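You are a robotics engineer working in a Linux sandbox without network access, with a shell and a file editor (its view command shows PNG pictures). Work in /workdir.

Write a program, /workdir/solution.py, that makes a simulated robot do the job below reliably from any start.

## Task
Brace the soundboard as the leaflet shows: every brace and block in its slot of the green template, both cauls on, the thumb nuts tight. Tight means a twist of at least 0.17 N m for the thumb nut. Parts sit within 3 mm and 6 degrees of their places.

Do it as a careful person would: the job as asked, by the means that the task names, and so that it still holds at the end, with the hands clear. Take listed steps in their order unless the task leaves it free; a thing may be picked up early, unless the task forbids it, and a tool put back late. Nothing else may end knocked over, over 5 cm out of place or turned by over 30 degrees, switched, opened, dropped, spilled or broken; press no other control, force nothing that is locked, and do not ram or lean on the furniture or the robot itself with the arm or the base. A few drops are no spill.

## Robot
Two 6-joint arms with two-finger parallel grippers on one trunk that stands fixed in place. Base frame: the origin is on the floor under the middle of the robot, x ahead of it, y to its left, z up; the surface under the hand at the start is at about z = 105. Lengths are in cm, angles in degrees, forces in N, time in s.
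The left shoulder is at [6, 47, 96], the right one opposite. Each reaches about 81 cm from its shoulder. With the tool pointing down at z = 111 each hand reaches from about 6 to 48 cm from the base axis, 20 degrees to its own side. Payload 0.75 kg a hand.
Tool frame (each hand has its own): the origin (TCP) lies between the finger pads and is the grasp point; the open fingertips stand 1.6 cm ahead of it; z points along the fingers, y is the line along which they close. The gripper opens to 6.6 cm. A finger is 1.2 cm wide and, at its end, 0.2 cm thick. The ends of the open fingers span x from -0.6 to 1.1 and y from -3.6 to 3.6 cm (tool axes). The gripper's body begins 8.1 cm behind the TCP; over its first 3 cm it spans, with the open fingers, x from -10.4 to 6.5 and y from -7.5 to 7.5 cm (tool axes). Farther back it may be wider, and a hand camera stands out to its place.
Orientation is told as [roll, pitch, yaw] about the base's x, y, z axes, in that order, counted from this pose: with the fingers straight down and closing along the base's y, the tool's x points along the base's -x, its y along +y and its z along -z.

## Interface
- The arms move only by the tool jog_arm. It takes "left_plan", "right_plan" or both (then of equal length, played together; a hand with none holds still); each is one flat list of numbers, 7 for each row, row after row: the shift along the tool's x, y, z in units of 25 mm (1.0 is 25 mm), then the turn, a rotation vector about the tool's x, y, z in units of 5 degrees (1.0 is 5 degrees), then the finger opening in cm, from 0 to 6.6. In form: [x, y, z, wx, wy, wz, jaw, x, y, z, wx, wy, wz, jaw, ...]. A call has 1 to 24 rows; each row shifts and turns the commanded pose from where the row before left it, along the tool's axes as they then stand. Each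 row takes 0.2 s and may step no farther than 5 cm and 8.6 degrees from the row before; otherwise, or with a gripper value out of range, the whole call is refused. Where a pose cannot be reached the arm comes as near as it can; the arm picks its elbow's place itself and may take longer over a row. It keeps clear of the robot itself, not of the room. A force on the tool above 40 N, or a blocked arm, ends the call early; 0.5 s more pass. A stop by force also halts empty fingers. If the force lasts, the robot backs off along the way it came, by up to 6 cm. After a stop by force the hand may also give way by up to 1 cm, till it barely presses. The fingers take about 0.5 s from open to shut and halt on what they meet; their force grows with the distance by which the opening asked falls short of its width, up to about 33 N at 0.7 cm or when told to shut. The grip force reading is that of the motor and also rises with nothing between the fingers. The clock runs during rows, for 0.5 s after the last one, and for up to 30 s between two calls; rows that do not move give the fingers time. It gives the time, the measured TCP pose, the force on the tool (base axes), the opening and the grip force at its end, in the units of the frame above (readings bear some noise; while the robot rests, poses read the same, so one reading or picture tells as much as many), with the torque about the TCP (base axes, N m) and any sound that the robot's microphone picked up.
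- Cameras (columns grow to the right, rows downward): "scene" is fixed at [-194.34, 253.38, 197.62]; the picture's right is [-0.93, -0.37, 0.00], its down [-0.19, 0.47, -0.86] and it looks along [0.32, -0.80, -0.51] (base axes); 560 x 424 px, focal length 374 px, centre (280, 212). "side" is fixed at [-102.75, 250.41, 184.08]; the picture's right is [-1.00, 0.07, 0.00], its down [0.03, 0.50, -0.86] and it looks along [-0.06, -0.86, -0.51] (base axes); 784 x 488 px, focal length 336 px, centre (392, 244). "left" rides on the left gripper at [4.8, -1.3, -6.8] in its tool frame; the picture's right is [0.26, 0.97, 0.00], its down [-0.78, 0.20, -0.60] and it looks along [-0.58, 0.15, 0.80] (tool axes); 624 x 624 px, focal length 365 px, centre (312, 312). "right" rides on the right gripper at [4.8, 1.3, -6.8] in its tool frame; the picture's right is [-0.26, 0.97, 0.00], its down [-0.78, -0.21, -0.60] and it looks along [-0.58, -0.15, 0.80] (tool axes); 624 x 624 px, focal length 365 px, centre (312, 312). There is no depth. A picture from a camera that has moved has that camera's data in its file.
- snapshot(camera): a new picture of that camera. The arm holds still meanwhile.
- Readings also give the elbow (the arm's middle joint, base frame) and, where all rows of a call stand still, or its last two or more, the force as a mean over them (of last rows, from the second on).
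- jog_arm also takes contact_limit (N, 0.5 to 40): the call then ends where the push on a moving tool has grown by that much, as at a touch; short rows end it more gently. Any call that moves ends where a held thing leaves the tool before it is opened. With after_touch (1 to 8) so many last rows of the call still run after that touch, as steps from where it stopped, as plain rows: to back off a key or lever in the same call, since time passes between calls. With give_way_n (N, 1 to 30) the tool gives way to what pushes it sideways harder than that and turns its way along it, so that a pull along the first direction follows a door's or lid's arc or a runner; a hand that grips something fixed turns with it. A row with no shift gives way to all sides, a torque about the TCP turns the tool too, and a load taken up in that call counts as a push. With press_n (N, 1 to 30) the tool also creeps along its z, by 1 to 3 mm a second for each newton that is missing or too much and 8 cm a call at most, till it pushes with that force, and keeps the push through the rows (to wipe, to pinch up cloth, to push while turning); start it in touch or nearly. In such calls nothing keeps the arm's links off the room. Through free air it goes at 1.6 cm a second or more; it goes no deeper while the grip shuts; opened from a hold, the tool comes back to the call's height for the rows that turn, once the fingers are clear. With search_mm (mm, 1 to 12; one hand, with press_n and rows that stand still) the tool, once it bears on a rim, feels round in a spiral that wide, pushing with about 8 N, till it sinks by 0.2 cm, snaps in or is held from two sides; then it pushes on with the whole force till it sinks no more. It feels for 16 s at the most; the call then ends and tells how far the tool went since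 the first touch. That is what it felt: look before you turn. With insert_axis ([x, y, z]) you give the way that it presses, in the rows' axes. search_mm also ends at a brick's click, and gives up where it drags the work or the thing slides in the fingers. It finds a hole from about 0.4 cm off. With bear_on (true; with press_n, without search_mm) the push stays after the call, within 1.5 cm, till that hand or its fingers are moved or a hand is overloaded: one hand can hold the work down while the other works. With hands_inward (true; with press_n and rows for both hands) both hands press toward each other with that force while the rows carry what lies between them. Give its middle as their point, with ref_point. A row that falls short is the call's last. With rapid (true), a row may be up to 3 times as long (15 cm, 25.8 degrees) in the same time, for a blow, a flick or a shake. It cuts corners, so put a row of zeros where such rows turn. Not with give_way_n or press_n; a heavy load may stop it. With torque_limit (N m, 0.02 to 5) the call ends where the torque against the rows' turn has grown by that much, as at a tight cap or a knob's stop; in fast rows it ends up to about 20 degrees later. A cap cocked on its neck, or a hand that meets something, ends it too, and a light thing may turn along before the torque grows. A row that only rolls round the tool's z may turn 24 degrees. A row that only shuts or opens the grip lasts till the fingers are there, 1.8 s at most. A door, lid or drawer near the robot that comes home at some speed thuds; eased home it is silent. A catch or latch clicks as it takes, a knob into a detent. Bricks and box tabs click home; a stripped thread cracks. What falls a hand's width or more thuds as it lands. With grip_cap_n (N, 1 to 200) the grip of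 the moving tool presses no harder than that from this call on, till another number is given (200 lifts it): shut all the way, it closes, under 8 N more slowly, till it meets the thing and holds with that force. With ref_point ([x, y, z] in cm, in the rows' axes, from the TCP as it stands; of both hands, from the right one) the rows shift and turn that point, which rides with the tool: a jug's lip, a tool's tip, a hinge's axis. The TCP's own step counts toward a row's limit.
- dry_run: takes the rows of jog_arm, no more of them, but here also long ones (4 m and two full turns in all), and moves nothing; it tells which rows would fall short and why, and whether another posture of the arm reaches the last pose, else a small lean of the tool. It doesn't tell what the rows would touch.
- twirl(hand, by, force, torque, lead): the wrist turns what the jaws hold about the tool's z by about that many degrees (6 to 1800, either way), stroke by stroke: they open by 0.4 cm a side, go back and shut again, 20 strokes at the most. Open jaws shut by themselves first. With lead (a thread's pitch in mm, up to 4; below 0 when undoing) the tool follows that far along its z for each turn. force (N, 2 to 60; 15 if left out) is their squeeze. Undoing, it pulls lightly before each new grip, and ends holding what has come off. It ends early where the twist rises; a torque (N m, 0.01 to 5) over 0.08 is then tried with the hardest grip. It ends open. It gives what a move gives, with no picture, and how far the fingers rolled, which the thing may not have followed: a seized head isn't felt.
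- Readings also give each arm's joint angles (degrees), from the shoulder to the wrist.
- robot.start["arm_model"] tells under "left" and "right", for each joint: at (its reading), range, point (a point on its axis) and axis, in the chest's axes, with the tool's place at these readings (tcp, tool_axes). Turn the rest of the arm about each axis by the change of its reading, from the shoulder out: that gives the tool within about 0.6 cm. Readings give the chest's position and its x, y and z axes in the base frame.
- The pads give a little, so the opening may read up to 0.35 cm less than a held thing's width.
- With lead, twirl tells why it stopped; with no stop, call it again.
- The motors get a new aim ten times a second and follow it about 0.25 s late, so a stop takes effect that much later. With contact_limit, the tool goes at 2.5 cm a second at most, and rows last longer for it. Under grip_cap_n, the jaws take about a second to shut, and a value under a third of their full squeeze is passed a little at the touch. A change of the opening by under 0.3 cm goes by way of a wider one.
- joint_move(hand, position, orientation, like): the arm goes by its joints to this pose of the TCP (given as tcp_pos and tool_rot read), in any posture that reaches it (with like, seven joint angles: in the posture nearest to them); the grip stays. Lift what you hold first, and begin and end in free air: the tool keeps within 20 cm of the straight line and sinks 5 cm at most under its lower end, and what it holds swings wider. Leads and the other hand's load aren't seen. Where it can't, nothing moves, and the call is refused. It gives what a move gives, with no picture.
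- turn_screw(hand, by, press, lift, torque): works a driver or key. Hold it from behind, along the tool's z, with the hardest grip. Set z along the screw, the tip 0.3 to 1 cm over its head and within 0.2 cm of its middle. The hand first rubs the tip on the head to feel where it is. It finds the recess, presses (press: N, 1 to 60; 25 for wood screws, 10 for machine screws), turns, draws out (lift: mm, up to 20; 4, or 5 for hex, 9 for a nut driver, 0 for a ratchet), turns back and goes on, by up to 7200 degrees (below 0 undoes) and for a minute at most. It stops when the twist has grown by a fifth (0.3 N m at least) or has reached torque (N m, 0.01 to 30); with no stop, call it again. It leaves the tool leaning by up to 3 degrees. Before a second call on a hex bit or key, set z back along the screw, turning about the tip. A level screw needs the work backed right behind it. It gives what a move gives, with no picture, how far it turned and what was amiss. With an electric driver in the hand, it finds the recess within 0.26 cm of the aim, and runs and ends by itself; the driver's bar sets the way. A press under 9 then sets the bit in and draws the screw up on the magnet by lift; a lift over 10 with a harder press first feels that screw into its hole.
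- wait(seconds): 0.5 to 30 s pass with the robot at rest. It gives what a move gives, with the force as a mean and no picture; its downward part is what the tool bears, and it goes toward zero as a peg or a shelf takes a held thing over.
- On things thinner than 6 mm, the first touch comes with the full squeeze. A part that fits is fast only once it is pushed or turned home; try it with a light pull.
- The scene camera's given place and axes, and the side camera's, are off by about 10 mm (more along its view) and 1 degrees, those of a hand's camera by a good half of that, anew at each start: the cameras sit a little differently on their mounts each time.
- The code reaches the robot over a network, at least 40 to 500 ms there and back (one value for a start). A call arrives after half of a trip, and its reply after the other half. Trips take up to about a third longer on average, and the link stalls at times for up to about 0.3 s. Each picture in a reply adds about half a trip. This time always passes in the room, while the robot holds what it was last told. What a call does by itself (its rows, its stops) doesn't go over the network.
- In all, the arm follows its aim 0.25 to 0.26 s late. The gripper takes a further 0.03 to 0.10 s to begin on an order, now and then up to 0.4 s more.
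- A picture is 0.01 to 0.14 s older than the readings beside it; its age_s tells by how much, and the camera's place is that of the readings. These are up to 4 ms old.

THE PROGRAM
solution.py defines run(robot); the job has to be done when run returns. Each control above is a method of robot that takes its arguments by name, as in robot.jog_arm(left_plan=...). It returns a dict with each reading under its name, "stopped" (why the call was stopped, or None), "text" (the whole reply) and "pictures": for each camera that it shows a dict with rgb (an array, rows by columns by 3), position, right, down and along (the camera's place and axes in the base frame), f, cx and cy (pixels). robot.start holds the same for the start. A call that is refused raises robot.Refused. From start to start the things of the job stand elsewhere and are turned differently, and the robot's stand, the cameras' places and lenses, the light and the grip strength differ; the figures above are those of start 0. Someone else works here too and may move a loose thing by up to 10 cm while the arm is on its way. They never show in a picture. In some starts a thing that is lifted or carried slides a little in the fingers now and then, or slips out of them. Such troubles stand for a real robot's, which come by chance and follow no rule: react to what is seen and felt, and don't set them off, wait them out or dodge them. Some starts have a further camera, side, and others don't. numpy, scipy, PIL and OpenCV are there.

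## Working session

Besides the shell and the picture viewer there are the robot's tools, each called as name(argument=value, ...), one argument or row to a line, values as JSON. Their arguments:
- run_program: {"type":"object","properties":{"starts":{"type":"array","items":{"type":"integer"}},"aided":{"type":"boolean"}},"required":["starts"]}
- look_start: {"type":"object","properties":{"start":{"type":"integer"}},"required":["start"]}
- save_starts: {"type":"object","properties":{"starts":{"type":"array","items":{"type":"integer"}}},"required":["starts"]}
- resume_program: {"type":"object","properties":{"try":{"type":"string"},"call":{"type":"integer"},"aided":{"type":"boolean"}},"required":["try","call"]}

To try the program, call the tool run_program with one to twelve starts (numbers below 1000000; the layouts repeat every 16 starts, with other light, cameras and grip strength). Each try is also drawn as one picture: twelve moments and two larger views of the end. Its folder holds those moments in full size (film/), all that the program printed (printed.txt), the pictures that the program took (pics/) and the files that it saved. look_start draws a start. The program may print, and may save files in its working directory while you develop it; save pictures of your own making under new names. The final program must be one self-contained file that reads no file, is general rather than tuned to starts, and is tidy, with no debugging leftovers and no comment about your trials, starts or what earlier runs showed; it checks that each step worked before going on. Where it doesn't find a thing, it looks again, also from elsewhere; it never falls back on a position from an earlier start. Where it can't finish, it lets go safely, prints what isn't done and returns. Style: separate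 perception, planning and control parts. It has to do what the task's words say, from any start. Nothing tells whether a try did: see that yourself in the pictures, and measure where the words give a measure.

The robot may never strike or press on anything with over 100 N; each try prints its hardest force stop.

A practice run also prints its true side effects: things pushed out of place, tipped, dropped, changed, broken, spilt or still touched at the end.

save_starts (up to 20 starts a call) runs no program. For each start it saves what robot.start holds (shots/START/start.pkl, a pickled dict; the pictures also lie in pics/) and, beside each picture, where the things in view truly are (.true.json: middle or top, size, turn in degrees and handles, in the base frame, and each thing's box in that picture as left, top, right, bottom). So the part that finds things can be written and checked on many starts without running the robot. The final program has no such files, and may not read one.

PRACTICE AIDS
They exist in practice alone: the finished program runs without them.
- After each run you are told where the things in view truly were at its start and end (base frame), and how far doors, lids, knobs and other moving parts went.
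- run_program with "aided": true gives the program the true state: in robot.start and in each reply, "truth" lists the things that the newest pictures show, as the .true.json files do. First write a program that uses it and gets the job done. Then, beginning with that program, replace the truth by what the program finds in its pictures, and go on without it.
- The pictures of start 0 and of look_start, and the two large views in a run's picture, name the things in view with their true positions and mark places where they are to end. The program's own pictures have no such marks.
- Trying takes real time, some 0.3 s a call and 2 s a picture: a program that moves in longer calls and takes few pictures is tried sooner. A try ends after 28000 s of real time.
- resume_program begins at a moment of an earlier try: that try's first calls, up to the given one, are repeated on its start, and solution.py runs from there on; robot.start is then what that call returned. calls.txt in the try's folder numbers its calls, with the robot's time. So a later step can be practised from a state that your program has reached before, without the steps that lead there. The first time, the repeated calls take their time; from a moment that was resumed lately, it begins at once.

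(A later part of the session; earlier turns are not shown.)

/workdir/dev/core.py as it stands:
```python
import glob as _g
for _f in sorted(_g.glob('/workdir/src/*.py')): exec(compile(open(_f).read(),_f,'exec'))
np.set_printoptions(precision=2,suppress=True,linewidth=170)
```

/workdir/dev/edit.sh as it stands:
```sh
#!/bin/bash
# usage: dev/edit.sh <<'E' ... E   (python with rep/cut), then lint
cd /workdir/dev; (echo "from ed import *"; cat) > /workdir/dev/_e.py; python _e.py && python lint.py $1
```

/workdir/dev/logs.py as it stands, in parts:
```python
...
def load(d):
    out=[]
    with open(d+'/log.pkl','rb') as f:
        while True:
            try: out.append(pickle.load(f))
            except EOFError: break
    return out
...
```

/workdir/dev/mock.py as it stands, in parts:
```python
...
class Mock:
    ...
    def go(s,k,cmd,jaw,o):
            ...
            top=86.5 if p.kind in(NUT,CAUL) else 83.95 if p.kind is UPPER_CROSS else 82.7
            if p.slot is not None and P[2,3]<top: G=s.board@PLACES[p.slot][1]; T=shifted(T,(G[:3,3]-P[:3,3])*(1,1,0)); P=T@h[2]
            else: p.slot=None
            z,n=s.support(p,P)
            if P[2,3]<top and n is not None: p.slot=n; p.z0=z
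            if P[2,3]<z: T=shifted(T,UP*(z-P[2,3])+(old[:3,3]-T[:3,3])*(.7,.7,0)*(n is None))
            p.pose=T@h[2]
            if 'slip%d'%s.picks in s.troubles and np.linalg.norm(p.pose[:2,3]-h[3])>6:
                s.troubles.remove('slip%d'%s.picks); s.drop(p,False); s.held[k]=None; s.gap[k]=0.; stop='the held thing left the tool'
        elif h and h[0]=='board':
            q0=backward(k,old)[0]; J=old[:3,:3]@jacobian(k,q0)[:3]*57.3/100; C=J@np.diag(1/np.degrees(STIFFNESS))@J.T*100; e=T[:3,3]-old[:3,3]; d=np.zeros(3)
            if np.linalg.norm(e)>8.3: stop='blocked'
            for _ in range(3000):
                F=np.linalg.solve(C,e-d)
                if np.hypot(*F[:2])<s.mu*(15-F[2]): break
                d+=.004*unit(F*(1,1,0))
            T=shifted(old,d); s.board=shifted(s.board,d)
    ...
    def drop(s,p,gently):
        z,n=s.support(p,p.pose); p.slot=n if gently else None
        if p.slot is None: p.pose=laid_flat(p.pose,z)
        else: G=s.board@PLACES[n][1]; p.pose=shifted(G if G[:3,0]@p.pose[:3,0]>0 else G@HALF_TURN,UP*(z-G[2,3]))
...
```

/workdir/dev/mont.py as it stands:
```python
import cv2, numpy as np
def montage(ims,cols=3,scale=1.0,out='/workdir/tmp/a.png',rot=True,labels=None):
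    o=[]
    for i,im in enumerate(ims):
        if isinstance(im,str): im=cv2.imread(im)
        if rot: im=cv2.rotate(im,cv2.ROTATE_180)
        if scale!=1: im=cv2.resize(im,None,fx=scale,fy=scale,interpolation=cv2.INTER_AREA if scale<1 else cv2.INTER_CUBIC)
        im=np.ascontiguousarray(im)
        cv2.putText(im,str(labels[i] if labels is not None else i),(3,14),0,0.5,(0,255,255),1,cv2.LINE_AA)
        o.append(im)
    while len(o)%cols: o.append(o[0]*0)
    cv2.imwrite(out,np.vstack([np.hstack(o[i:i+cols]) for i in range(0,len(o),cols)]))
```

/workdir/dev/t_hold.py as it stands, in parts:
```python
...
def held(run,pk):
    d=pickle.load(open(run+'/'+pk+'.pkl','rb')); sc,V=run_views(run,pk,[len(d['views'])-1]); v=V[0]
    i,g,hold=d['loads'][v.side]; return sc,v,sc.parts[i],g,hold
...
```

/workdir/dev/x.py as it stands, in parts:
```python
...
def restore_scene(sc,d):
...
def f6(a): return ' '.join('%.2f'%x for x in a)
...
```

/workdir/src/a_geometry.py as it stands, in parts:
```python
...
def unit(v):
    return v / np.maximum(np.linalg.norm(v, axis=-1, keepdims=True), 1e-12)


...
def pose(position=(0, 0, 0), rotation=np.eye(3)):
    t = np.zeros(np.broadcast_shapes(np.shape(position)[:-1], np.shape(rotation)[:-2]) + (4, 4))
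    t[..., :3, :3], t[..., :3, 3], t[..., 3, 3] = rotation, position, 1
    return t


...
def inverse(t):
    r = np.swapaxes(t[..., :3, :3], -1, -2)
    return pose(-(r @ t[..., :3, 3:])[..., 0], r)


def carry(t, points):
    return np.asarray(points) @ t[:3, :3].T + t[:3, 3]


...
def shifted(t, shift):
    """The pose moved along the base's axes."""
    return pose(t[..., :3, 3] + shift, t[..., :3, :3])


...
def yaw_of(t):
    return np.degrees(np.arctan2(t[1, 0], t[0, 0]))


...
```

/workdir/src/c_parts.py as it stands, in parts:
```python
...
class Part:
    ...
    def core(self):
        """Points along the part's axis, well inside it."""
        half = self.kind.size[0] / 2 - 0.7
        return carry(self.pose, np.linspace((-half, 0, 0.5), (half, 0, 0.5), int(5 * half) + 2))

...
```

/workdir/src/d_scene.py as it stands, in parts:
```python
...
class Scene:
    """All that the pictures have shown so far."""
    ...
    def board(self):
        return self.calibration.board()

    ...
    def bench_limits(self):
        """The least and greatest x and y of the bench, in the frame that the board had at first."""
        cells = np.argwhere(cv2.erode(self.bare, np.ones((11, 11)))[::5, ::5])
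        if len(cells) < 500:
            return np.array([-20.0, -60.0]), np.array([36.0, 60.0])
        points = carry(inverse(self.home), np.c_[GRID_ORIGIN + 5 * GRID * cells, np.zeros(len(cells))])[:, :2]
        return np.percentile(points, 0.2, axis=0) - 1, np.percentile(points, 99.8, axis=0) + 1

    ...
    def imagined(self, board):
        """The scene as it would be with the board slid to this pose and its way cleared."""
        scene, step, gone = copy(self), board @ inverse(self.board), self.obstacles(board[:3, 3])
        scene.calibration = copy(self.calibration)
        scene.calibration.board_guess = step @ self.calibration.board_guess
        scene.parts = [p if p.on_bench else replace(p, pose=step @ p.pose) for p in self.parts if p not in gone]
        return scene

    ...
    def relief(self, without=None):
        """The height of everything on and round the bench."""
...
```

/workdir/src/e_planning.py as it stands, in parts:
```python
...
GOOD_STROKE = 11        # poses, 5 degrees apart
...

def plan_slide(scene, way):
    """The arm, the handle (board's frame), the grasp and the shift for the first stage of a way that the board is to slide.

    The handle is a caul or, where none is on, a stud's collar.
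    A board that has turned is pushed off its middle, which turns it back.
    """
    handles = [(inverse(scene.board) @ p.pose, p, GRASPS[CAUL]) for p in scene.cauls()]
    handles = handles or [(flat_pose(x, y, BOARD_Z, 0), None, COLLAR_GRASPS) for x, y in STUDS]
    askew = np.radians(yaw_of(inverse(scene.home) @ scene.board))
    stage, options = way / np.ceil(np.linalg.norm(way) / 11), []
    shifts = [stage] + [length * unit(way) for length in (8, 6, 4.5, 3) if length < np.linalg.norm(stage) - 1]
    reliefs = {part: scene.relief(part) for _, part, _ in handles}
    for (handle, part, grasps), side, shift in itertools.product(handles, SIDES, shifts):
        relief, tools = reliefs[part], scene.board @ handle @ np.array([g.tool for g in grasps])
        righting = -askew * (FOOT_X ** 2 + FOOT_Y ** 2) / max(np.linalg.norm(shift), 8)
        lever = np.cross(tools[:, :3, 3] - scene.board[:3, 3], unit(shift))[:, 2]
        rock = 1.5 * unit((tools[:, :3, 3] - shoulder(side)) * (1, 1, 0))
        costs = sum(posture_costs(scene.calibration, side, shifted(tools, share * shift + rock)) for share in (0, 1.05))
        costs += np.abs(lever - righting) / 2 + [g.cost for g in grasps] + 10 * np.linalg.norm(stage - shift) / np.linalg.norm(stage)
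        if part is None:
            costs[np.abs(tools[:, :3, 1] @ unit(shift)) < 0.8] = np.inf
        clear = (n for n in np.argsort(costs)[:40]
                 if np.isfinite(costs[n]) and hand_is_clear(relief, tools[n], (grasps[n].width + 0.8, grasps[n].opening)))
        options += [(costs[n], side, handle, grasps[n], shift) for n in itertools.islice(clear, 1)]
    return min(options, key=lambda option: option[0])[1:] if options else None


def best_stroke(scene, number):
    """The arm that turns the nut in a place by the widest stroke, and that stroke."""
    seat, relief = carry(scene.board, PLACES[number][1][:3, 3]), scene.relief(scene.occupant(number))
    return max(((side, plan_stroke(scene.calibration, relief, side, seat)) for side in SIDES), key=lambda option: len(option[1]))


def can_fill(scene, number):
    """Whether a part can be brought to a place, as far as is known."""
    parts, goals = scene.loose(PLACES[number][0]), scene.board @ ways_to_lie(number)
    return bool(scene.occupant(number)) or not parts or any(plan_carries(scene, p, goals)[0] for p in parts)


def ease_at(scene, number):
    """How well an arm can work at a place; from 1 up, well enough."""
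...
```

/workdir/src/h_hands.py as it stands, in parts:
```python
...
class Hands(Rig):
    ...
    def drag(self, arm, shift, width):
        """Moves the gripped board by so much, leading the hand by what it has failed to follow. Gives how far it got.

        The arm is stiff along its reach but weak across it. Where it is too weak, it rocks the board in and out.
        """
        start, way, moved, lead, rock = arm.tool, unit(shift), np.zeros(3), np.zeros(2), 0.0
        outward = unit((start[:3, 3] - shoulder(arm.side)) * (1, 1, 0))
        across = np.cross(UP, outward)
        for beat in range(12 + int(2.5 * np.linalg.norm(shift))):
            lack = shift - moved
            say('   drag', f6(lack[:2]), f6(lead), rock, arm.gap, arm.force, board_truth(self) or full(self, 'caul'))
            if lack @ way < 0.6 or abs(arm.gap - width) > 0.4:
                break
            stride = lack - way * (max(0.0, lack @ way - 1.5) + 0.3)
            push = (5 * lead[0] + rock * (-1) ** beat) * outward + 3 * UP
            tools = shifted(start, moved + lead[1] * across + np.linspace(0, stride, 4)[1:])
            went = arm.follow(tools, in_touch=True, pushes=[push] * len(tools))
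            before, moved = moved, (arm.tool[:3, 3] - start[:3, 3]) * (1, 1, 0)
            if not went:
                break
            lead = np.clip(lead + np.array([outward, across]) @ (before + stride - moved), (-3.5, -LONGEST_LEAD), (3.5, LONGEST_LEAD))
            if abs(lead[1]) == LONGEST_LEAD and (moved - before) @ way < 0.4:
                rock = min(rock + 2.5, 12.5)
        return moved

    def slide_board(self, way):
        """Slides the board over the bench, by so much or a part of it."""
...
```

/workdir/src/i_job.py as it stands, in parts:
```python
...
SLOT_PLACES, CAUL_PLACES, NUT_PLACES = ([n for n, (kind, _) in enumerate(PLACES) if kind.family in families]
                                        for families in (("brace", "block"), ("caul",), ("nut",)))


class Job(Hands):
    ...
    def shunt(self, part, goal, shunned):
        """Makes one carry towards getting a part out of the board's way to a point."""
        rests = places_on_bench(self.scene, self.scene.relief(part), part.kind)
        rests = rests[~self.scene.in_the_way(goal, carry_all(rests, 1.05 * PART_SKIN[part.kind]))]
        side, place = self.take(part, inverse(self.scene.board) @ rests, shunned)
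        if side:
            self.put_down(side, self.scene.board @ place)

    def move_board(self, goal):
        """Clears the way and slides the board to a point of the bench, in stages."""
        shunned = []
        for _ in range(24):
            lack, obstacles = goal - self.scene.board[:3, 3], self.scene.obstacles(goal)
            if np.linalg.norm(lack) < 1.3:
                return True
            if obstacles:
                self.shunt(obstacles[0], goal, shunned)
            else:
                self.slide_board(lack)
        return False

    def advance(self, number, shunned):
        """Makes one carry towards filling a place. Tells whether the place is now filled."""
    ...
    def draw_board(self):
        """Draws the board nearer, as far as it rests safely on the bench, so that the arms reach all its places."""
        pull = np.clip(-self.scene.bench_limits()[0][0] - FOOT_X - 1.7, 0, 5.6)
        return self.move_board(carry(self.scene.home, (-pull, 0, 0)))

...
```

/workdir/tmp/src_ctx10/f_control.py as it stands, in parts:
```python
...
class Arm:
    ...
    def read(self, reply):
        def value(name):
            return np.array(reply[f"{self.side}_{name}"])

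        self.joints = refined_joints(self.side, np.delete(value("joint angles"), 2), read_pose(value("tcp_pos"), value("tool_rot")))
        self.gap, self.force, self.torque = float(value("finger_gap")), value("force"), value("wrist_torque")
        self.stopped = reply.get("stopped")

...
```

```bash
cd /workdir && dev/edit.sh <<'E'
rep('e','''    stage, options = way / np.ceil(np.linalg.norm(way) / 11), []
    shifts = [stage] + [length * unit(way) for length in (8, 6, 4.5, 3) if length < np.linalg.norm(stage) - 1]
    reliefs = {part: scene.relief(part) for _, part, _ in handles}
''','''    track = main_axis(way)
    aside, full = way - (way @ track) * track, (way @ track) / np.ceil(way @ track / 11)
    stage, *shorter = [aside + length * track for length in [full] + [n for n in (8, 6, 4.5, 3) if n < full - 1]]
    reliefs, options = {part: scene.relief(part) for _, part, _ in handles}, []
''')
rep('e','itertools.product(handles, SIDES, shifts)','itertools.product(handles, SIDES, [stage] + shorter)')
rep('e','''def plan_slide(scene, way):''','''def main_axis(shift):
    """The direction along the base's x or y that comes nearest to a shift."""
    return unit(shift * (np.arange(3) == np.abs(shift).argmax()))


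def plan_slide(scene, way):''')
rep('h','arm.tool, unit(shift), np.zeros(3), np.zeros(2), 0.0','arm.tool, main_axis(shift), np.zeros(3), np.zeros(2), 0.0')
rep('i','''        """Clears the way and slides the board to a point of the bench, in stages."""
        shunned = []
        for _ in range(24):
            lack, obstacles = goal - self.scene.board[:3, 3], self.scene.obstacles(goal)
            if np.linalg.norm(lack) < 1.3:
                return True
            if obstacles:
                self.shunt(obstacles[0], goal, shunned)
            else:
                self.slide_board(lack)
        return False
''','''        """Clears the way and slides the board to a point of the bench, in stages."""
        shunned = []
        for _ in range(MOST_STAGES):
            if np.linalg.norm(goal - self.scene.board[:3, 3]) < 1.3:
                return True
            aim = next_aim(self.scene, goal)
            obstacles = self.scene.obstacles(aim)
            if obstacles:
                self.shunt(obstacles[0], aim, shunned)
            else:
                self.slide_board(aim - self.scene.board[:3, 3])
        return False
''')
rep('i','''(("brace", "block"), ("caul",), ("nut",)))
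''','''(("brace", "block"), ("caul",), ("nut",)))
MOST_STAGES = 30
''')
rep('i','''        pull = np.clip(-self.scene.bench_limits()[0][0] - FOOT_X - 1.7, 0, 5.6)
        return self.move_board(carry(self.scene.home, (-pull, 0, 0)))''','''        return self.move_board(carry(self.scene.home, (-safe_pull(self.scene), 0, 0)))''')
rep('e','''def main_axis(shift):''','''def safe_pull(scene):
    """How far the board can be drawn towards the robot with its feet well on the bench."""
    return np.clip(-scene.bench_limits()[0][0] - FOOT_X - 1.7, 0, 5.6)


def next_aim(scene, goal):
    """Where to slide the board on its way to a point. It strays on a long way sideways, so that keeps back from the bench's edge."""
    here, there = (carry(inverse(scene.home), point) for point in (scene.board[:3, 3], goal))
    if abs(there[1] - here[1]) > 4:
        there[0] = max(there[0], 1.5 - safe_pull(scene))
    return carry(scene.home, there)


def main_axis(shift):''')
E
grep -n "def drop" -A1 dev/mock.py | head -3
python - <<'E'
import re
s=open('/workdir/dev/mock.py').read()
if 'DROPPED' not in s:
    s=s.replace("s.drop(p,False); s.held[k]=None; s.gap[k]=0.;","s.drop(p,False); print('DROPPED',p.kind.name,carry(inverse(s.board),p.pose[:3,3]).round(1),round(yaw_of(p.pose))); s.held[k]=None; s.gap[k]=0.;")
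    open('/workdir/dev/mock.py','w').write(s)
E
(OMP_NUM_THREADS=1 timeout 500 python dev/mock.py 1 > tmp/m1.txt 2>&1 &) ; OMP_NUM_THREADS=1 timeout 500 python dev/mock.py 0 slip3 slip9 slip15 2>&1 | tail -6 | cut -c1-250; sleep 20; cat tmp/m1.txt | cut -c1-250
```

```text
ok
94:    def drop(s,p,gently):
95-        z,n=s.support(p,p.pose); p.slot=n if gently else None
DROPPED upper cross brace [-6.9 -7.6 82.7] -89
DROPPED shoulder bar [ -2.8 -13.7  82.7] -148
DROPPED short brace [  2.4 -36.4  80. ] -21
FATAL too many setbacks
end 1226.1 10 0
mock 0 131s real clock 1226 unplaced ['neck block', 'tail block', 'caul', 'caul', 'thumb nut', 'thumb nut', 'thumb nut', 'thumb nut', 'short brace'] nuts [0, 0, 0, 0] board [-5.2  0.6] []
The soundboard is braced.
end 2768.9 19 4
mock 1 131s real clock 2769 unplaced [] nuts [2200, 2201, 2199, 2201] board [-3.  -0.4] []
```

```bash
cd /workdir/dev && cat t_why.py | head -20; cat > t_l.py <<'E'
exec(open('/workdir/dev/core.py').read()); exec(open('/workdir/dev/x.py').read())
import sys,pickle,glob
print(sorted(glob.glob('/workdir/tmp/mock0/*.pkl'))[-5:])
d=pickle.load(open('/workdir/tmp/mock0/s3.pkl','rb'))
print(type(d), d.keys() if isinstance(d,dict) else len(d))
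E
python t_l.py; sed -n 1,200p x.py | cut -c1-220
```

```text
"""why no carry: t_why.py dump place"""
import sys; sys.path.insert(0,'/workdir/dev')
from rv import *
sc=Scene(); restore_scene(sc,pickle.load(open(sys.argv[1],'rb'))); n=int(sys.argv[2]); kind=PLACES[n][0]; G=GRASPS[kind]
print('board',f6(sc.board[:2,3]),'%.1f'%yaw_of(sc.board),'home',f6(sc.home[:2,3]),'ease %.2f'%ease_at(sc,n))
for p in [q for q in sc.parts if q.kind is kind and not q.placed]:
    rel=sc.relief(p); print(p.kind.name,f6(p.pose[:3,3]),'%.0f'%yaw_of(p.pose),'in board frame',f6((inverse(sc.board)@p.pose)[:2,3]))
    for name,ats,attr in (('take',[p.pose],'tool'),('put',sc.board@ways_to_lie(n),'held')):
      for side in SIDES:
        ok=[(at,G[i]) for at in ats for i in np.flatnonzero(np.isfinite(posture_costs(sc.calibration,side,at@np.array([getattr(g,attr) for g in G])))) if name=='take' or not G[i].slant]
        H=[(min(rel.headroom(carry(at@getattr(g,attr),finger_skin(gap)),rel.close) for gap in (g.width+.4,g.opening)),rel.headroom(carry(at@getattr(g,attr),BODY_SKIN),rel.wide),gdesc(g)) for at,g in ok]
        good=[h for h in H if h[0]>.1 and h[1]>.3]
        print(' ',name,side,len(ok),len(good),[('%.2f %.2f %s'%h) for h in sorted(H,key=lambda h:-min(h[0]-.1,h[1]-.3))[:3]])
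    t=time.time(); r=plan_carries(sc,p,sc.board@ways_to_lie(n)); print('  plan',r[1],r[0] and [c.side+gdesc(c.grasp) for c in r[0]],'%.1fs'%(time.time()-t))
t=time.time(); print('berth',plan_berth(sc,n),'%.1fs'%(time.time()-t))
['/workdir/tmp/mock0/s5.pkl', '/workdir/tmp/mock0/s6.pkl', '/workdir/tmp/mock0/s7.pkl', '/workdir/tmp/mock0/s8.pkl', '/workdir/tmp/mock0/survey.pkl']
<class 'dict'> dict_keys(['before', 'cal', 'parts', 'scene', 'arms', 'lag', 'views', 'call', 'loads'])
"""experiment helpers, exec'd after core"""
import pickle,time,os
from explib import Log
_out=open('notes.txt','a')
def say(*a):
    print(*a,file=_out); _out.flush()
_snap=Arm.snapshot
VIEWS=[]
def _s(self):
    v=_snap(self); VIEWS.append(v); return v
Arm.snapshot=_s
_send=Arm.send
LAG=[]
def _sd(self,commands,**o):
    k=self.command_known; q0=self.joints
    r=_send(self,commands,**o)
    LAG.append((self.side,k and r,self.rising.copy(),q0,self.joints,backward(self.side,self.command)[0],self.aim,self.force,self.gap))
    if self.stopped: say('STOP',self.side,self.stopped)
    elif k and not self.command_known: say('SHORT',self.side,[l[:200] for l in self.robot.last['text'].split('\n') if 'reach' in l or 'touch' in l or 'press' in l or 'sank' in l])
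    return r
Arm.send=_sd
def ncalls(rig): return rig.arms['left'].robot.n
def dump(rig,name):
    sc=rig.scene; c=sc.calibration
    d=dict(before=c.before,cal=(c.values,c.board_guess,c.covariance,[(s.side,s.joints,s.camera,s.covariance,s.on_board) for s in c.sightings]),
      parts=[{**p.__dict__,'kind':p.kind.name} for p in sc.parts],scene={k:v for k,v in sc.__dict__.items() if k not in('calibration','parts')},
      arms={s:{k:v for k,v in a.__dict__.items() if k not in('robot','calibration')} for s,a in rig.arms.items()},lag=LAG,
      views=[(v.side,v.joints,v.gap,v.focal) for v in VIEWS],call=ncalls(rig))
    pickle.dump(d,open(name+'.pkl','wb')); say('DUMP',name,'call',ncalls(rig),'clock',rig.arms['left'].robot.last['clock'])
def restore_scene(sc,d):
    c=sc.calibration; c.values,c.board_guess,c.covariance,S=d['cal']; c.sightings=[Sighting(*s) for s in S]
    if len(c.values)==33:
        def pad(v,C):
            C=np.insert(np.insert(C,[30,30],0,0),[30,30],0,1); C[30,30]=C[31,31]=.0625; return np.insert(v,[30,30],0),C
        c.values,c.covariance=pad(c.values,c.covariance); d['before']=pad(*d['before'])
    K={k.name:k for k in KINDS}; sc.parts=[]
    for p in d['parts']:
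        q=Part(K[p['kind']],p['pose']); p.pop('placed',0); q.__dict__.update({**p,'kind':K[p['kind']]}); sc.parts.append(q)
    sc.__dict__.update(d['scene'])
    if 'before' in d: c.before=d['before']
    else: sc.home=sc.board; sc.counts={k:3 for k in sc.counts}
def restore(rig,f):
    d=pickle.load(open(f,'rb')); restore_scene(rig.scene,d)
    for s,a in rig.arms.items():
        a.__dict__.update(d['arms'][s])
        if a.trim.shape!=(6,): a.trim=np.zeros(6)
    rig.arms['left'].robot.n=d['call']
def f6(a): return ' '.join('%.2f'%x for x in a)
def slot_pose(sc,n):
    k,x,y,yaw=SLOTS[n]; return sc.board@flat_pose(x,y,FLOOR_Z,yaw)
def orient(p):
    if p.notch_votes<0: p.pose=p.pose@HALF_TURN; p.notch_votes*=-1
def truth(rig,part):
    t=[x for x in rig.arms['left'].robot.truth if x['name']==part.kind.name]
    t=min(t,key=lambda x:np.linalg.norm(np.array(x['centre'])-part.centre),default=None)
    return t and (t['centre'],t['yaw'],t['tilt'],t['foot_top_z'])
def clock(rig): return rig.arms['left'].robot.last['clock']
_dump,_restore=dump,restore
def dump(rig,name):
    _dump(rig,name); d=pickle.load(open(name+'.pkl','rb'))
    d['loads']={s:l and (rig.scene.parts.index(l.part),l.grasp.__dict__,l.hold,l.refuge) for s,l in rig.loads.items()}
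    pickle.dump(d,open(name+'.pkl','wb'))
def restore(rig,f):
    _restore(rig,f); d=pickle.load(open(f,'rb'))
    for s,l in d.get('loads',{}).items(): rig.loads[s]=l and Load(rig.scene.parts[l[0]],Grasp(*l[1].values()),l[2],l[-1])
def gdesc(g):
    T=g.tool if g.held is None else g.held; return '(u%.0f l%.0f'%(carry(T,(PAD_X,0,TIP_Z))[0],np.degrees(np.arccos(min(1,-T[2,2]))))+(' r%d'%g.slant if g.slant else '')+')'
def _things(rig): return rig.arms['left'].robot.last.get('truth') or []
def live(rig,part):
    t=[x for x in (rig.arms['left'].robot.truth+_things(rig)) if part.kind.name in x['name']]
    t=min(t[::-1],key=lambda x:np.linalg.norm(np.array(x['centre'])-part.centre),default=None)
    return t and (t['centre'],t['yaw'],t['tilt'])
def true_offset(rig,part):
    T=rig.arms['left'].robot.truth; b=[x for x in T if 'board' in x['name']]; t=[x for x in T if part.kind.name in x['name']]
    if not t: return None
    t=min(t,key=lambda x:np.linalg.norm(np.array(x['centre'])-part.centre))
    s='foot %.1f tilt %d'%(t['foot_top_z'][0],t['tilt'])
    return s
def board_truth(rig):
    b=[x for x in _things(rig) if 'board' in x['name']]
    return b and (b[0]['centre'],b[0]['yaw'],b[0]['foot_top_z'][0])
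def live(rig,part):
    T=rig.arms['left'].robot.truth; l=[x for x in rig.loads.values() if x and x.part is part]
    c=carry([rig.arms[s].tool@x.hold for s,x in rig.loads.items() if x and x.part is part][0],(0,0,part.kind.size[2]/2)) if l else part.centre
    t=[x for x in _things(rig) if part.kind.name in x['name']]
    t=min(t,key=lambda x:np.linalg.norm(np.array(x['centre'])-c),default=None)
    return t and np.linalg.norm(np.array(t['centre'])-c)<4 and 'T %.1f/%d'%(t['foot_top_z'][0],t['tilt'])
def full(rig,name):
    t=[x for x in _things(rig) if name in x['name']]
    return t and '%s y%d t%d %s'%(t[0]['centre'],t[0]['yaw'],t[0]['tilt'],t[0]['foot_top_z'])
def seen(rig,side,goal):
    l=rig.loads[side]; v=rig.look(side); k=l.part.kind; g=v.tool@l.hold
    f=search_part(k,g,v,IN_PADS,(.5,.4,4),sunk=True); f=fit_part(k,f,[v],(),range(6),np.array([.3,.04,.15,.4,2,.3]),sunk=True)
    return f and f6(difference(goal,f.pose))+' a%.2f'%f.agreement
class Abort(Exception): pass
def guard(rig,setbacks,limit):
    rec=rig.recover; n=[0]; look=rig.look
    def r(t):
        n[0]+=1; dump(rig,'s%d'%n[0])
        if n[0]>setbacks: raise Abort('too many setbacks')
        return rec(t)
    def l(side):
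        if clock(rig)>limit: raise Abort('clock')
        v=look(side); say('  pic',ncalls(rig)); return v
    rig.recover=r; rig.look=l
```

```bash
cd /workdir/dev && cat > t_l.py <<'E'
from rv import *
sc=Scene(); restore_scene(sc,pickle.load(open('/workdir/tmp/mock0/s4.pkl','rb')))
for p in sc.parts:
    if not p.placed: print(p.kind.name,f6(carry(inverse(sc.board),p.pose[:3,3])),round(yaw_of(p.pose)))
E
python t_l.py; cd ..; grep -c . tmp/mock1/notes.txt;  grep -E "slide|berth|SETB" tmp/mock1/notes.txt | grep -v None | cut -c1-100 | awk 'NR%2==0' | head -40;  grep "drag" tmp/mock1/notes.txt | sed 's/.*(\[//' | cut -d, -f1 | sort -n | head -1
```

```text
caul 6.31 -27.51 80.00 4
thumb nut 23.47 -35.19 80.00 -144
neck block 11.69 -54.74 80.00 91
short brace 2.38 -36.43 80.00 159
thumb nut 4.51 -49.44 80.00 -129
thumb nut 29.93 -35.28 80.00 -130
tail block -4.71 -54.09 80.00 -31
thumb nut 34.07 -42.68 80.00 -134
short brace 6.51 23.51 80.00 171
1526
 berth 9 [59.49 38.54  0.  ]
 slide -0.66 4.50 0.00 right -0.00 -14.20 83.92 (u-8 l50) yaw 0.0 t 626.4
 slide 0.98 10.86 0.00 left 0.00 -14.20 83.92 (u-1 l50) yaw 0.0 t 677.8
 slide 1.01 10.37 0.00 left 0.00 -14.20 83.92 (u-2 l45) yaw 0.0 t 723.2
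 slide 0.70 10.19 0.00 left 0.00 -14.20 83.92 (u-2 l45) yaw 0.0 t 774.0
 slide 0.99 9.42 0.00 left -0.00 -14.20 83.92 (u-2 l40) yaw 0.0 t 820.6
 slide 0.97 8.69 0.00 left 0.00 -14.20 83.92 (u-1 l35) yaw 0.0 t 869.0
 slide 0.95 7.70 0.00 left -0.00 -14.20 83.92 (u-2 l30) yaw 0.0 t 920.8
 slide 0.94 6.63 0.00 left -0.00 -14.20 83.92 (u-2 l30) yaw -0.0 t 971.8
 slide 1.08 10.98 0.00 left 0.00 -14.20 83.92 (u-2 l25) yaw -0.0 t 1025.0
 slide 1.12 8.12 0.00 left 0.00 -14.20 83.92 (u-2 l20) yaw -0.0 t 1078.0
 slide 0.80 4.36 0.00 left -0.00 -14.20 83.92 (u-2 l20) yaw -0.1 t 1134.0
 berth 18 [ 59.27 -22.03   0.  ]
SETBACK Setback("the thumb nut can't be brought to its place") 2247.7 
SETBACK Setback("the thumb nut can't be brought to its place") 2250.7 
 slide -0.53 -9.52 0.00 left 0.00 -2.00 83.92 (u0 l30) yaw -0.1 t 2703.4
59.0
```

```bash
cd /workdir && grep -n "SETBACK\|DUMP\|carry" tmp/mock0/notes.txt | cut -c1-150 | tail -32; grep -n "SETBACK" -B12 -A6 tmp/mock1/notes.txt | grep -v "board\|pic" | cut -c1-150 | head -50
```

```text
193: carry shoulder bar 70.67 51.82 80.80 l(u2 l20 r12)>r(u0 l5) t 319.8
208: carry shoulder bar 35.66 -5.10 83.50 r(u0 l5) t 351.1
215:SETBACK Setback('the held thing left the tool') 361.9 
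216:DUMP s2 call 213 clock 361.9
232: carry shoulder bar 42.05 -5.61 83.50 r(u0 l10) t 380.7
251:DUMP p4 call 245 clock 410.6
255: carry finger brace 41.89 46.21 80.65 l(u0 l15) t 417.3
275:DUMP p5 call 267 clock 452.4
279: carry finger brace 33.39 32.31 80.65 l(u0 l0) t 455.5
298:DUMP p6 call 288 clock 489.2
302: carry short brace 37.08 55.83 80.65 l(u0 l15) t 496.1
322:DUMP p7 call 310 clock 532.0
326: carry short brace 62.10 -40.60 80.65 r(u0 l20) t 538.9
345:DUMP p8 call 331 clock 571.8
349: carry short brace 43.66 -35.29 80.65 r(u0 l20) t 578.7
356:SETBACK Setback('the held thing left the tool') 588.5 
357:DUMP s3 call 341 clock 588.5
447: carry short brace 47.16 -28.38 80.65 r(u0 l25) t 692.2
453:SETBACK Lost("the short brace isn't where it was") 697.6 
454:DUMP s4 call 419 clock 697.6
514: carry short brace 51.27 31.61 80.65 l(u0 l0 r-22)>r(u0 l20) t 789.1
529: carry short brace 35.67 6.68 83.35 r(u0 l20) t 816.4
548:DUMP p9 call 506 clock 845.7
613:SETBACK Setback('no short brace is to be seen') 945.8 
614:DUMP s5 call 563 clock 945.8
677:SETBACK Setback('no short brace is to be seen') 1040.7 
678:DUMP s6 call 617 clock 1040.7
741:SETBACK Setback('no short brace is to be seen') 1131.4 
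742:DUMP s7 call 671 clock 1131.4
805:SETBACK Setback('no short brace is to be seen') 1226.1 
806:DUMP s8 call 725 clock 1226.1
808:DUMP fail call 725 clock 1226.1
1230-STOP left torque
1231-  stroke 2188 False 0.21591311164455873 2.38 T 85.3/0 ([59.3, 38.0, 0.0], 0, 80)
1234-  tracknut ('-0.07 -0.02 0.03', '0.90')
1235-   grip -0.00 -0.01 -0.01
1236-   proof 0.30 0.38 0.46 ok
1237-  stroke 2200 False 0.45585689285707304 2.38 T 85.3/0 ([59.3, 38.0, 0.0], 0, 80)
1240-DUMP n2 call 1309 clock 2246.2
1241- berth 18 [ 59.27 -22.03   0.  ]
1242:SETBACK Setback("the thumb nut can't be brought to its place") 2246.2 
1243-DUMP s1 call 1309 clock 2246.2
1246:SETBACK Setback("the thumb nut can't be brought to its place") 2247.7 
1247-DUMP s2 call 1311 clock 2247.7
1250:SETBACK Setback("the thumb nut can't be brought to its place") 2249.2 
1251-DUMP s3 call 1313 clock 2249.2
1254:SETBACK Setback("the thumb nut can't be brought to its place") 2250.7 
1255-DUMP s4 call 1315 clock 2250.7
1260- carry thumb nut 79.33 -31.88 80.70 r(u-0 l50)>l(u-0 l40) t 2258.1
```

```bash
cd /workdir/dev && cat > t_l.py <<'E'
from rv import *
sc=Scene(); restore_scene(sc,pickle.load(open('/workdir/tmp/mock1/n2.pkl','rb')))
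print(f6(sc.board[:3,3]), PLACES[18][1][:3,3], GOOD_STROKE, [len(best_stroke(sc,n)[1]) for n in NUT_PLACES], can_fill(sc,18))
for d in (-60,-57,-12,-6,-3,3,6,9,12,15):
    b=shifted(sc.board,d*sc.home[:3,1]); s=sc.imagined(b); print(d,'%.2f'%ease_at(s,18),len(best_stroke(s,18)[1]),len(sc.obstacles(b[:3,3])))
print(sc.bench_limits())
E
python t_l.py; cd ..; grep -E "berth|screw|carry" tmp/mock1/notes.txt | tail -22 | cut -c1-120; sed -n '/^def plan_carries/,/^def plan_steadying/p' src/e_planning.py | head -70
```

```text
59.28 37.97 0.00 [ 13.8  -14.2   85.32] 11 [57, 19, 57, 9] True
-60 1.18 13 1
-57 1.00 11 1
-12 0.00 3 0
-6 0.64 7 0
-3 0.82 9 0
3 0.82 9 0
6 0.82 9 0
9 1.00 11 0
12 1.18 13 0
15 1.36 15 0
(array([-21.98, -62.5 ]), array([37.04, 60.51]))
 carry caul 48.59 -34.80 80.70 r(u-2 l10)>l(u4 l25) t 1589.3
 carry caul 48.76 -5.25 80.70 l(u4 l25) t 1614.2
 berth 15 None
 carry thumb nut 57.04 -30.16 80.70 r(u0 l20)>l(u0 l20) t 1668.5
 carry thumb nut 48.81 0.73 80.70 l(u0 l20) t 1697.4
 screw 15 left 280 lean 0 t 1725.5
 berth 17 None
 carry thumb nut 61.25 -36.72 80.70 r(u-0 l15)>l(u-0 l30) t 1834.0
 carry thumb nut 48.70 -5.11 80.70 l(u-0 l30) t 1858.5
 screw 17 left 280 lean 0 t 1885.4
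 berth 16 None
 carry thumb nut 75.64 -41.57 80.70 r(u0 l35)>l(u0 l35) t 1994.7
 carry thumb nut 48.77 0.71 80.70 l(u0 l35) t 2020.2
 screw 16 left 90 lean 45 t 2048.5
 berth 18 [ 59.27 -22.03   0.  ]
 carry thumb nut 79.33 -31.88 80.70 r(u-0 l50)>l(u-0 l40) t 2258.1
 carry thumb nut 48.48 -5.18 80.70 l(u-0 l40) t 2283.2
 screw 18 left 40 lean 45 t 2311.1
 berth 15 None
 screw 15 left 280 lean 0 t 2629.0
 berth 17 None
 screw 17 left 280 lean 0 t 2645.2
def plan_carries(scene, part, goals, shunned=(), busy=None):
    """The easiest series of up to three carries that brings a part to one of the goals, and its cost.

    The shunned grasps, pairs of side and grasp, are avoided for the first carry. The busy arm doesn't make the last.
    """
    relief = scene.relief(part)
    direct = search_carries(scene, relief, part, goals, np.zeros((0, 4, 4)), shunned, busy)
    if direct[1] < 2 * CARRY_COST + 2:
        return direct
    rests = np.concatenate([places_on_bench(scene, relief, part.kind), places_on_template(scene, relief, part.kind)])
    return min(direct, search_carries(scene, relief, part, goals, rests, shunned, busy), key=lambda plan: plan[1])


def search_carries(scene, relief, part, goals, rests, shunned, busy):
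    grasps = GRASPS[part.kind]
    nodes = np.concatenate([[part.pose], goals, rests])
    first_rest = 1 + len(goals)
    square = np.flatnonzero([not g.slant for g in grasps])
    tools, helds, own = (np.array([getattr(g, name) for g in grasps]) for name in ("tool", "held", "cost"))
    shapes, shape_of = np.unique(helds.round(6), axis=0, return_inverse=True)
    put = np.array([posture_costs(scene.calibration, side, nodes[:, None] @ shapes)[:, shape_of.ravel()] for side in SIDES])
    take = np.full_like(put, np.inf)
    take[:, first_rest:, square] = put[:, first_rest:, square]
    take[:, 0] = [posture_costs(scene.calibration, side, part.pose @ tools) for side in SIDES]
    take += own + CARRY_COST
    put[:, 0] = np.inf
    put[:, 1:first_rest] += np.where([bool(g.slant) for g in grasps], np.inf, 0)
    put[[side == busy for side in SIDES], 1:first_rest] = np.inf
    for side, grasp in shunned:
        take[SIDES.index(side), 0] += [3 * (g is grasp) for g in grasps]
    checked = set()
    for _ in range(300):
        cost, path = cheapest_path(take, put, first_rest)
        if path is None:
            break
        blocked = False
        for s, g, start, end in path:
            for table, node, tool in ((take, start, grasps[g].tool), (put, end, grasps[g].held)):
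                if (id(table), node, g) not in checked:
                    checked.add((id(table), node, g))
                    if not hand_is_clear(relief, nodes[node] @ tool, (grasps[g].width + 0.4, grasps[g].opening)):
                        table[:, node, g], blocked = np.inf, True
        if not blocked:
            return [Carry(SIDES[s], grasps[g], nodes[end]) for s, g, _, end in path], cost
    return None, np.inf


def cheapest_path(take, put, first_rest):
    """From node 0 to a goal, given the costs (side, node, grasp) of taking and putting. Steps are (side, grasp, from, to)."""
    reached = np.r_[0.0, np.full(take.shape[1] - 1, np.inf)]
    layers, best = [], (np.inf, None)
    for _ in range(3):
        holding = take + reached[:, None]
        origin = holding.argmin(axis=1)
        total = put + holding.min(axis=1)[:, None]
        total = np.moveaxis(total, 1, 0).reshape(len(reached), -1)
        layers.append((origin, total.argmin(axis=1)))
        reached = total.min(axis=1)
        node = 1 + reached[1:first_rest].argmin()
        if reached[node] < best[0]:
            best = reached[node], []
            for origin, choice in layers[::-1]:
                s, g = divmod(choice[node], take.shape[2])
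                best[1].insert(0, (s, g, origin[s, g], node))
                node = origin[s, g]
        if best[0] < (len(layers) + 1) * (CARRY_COST + 0.5):
            break
    return best
```

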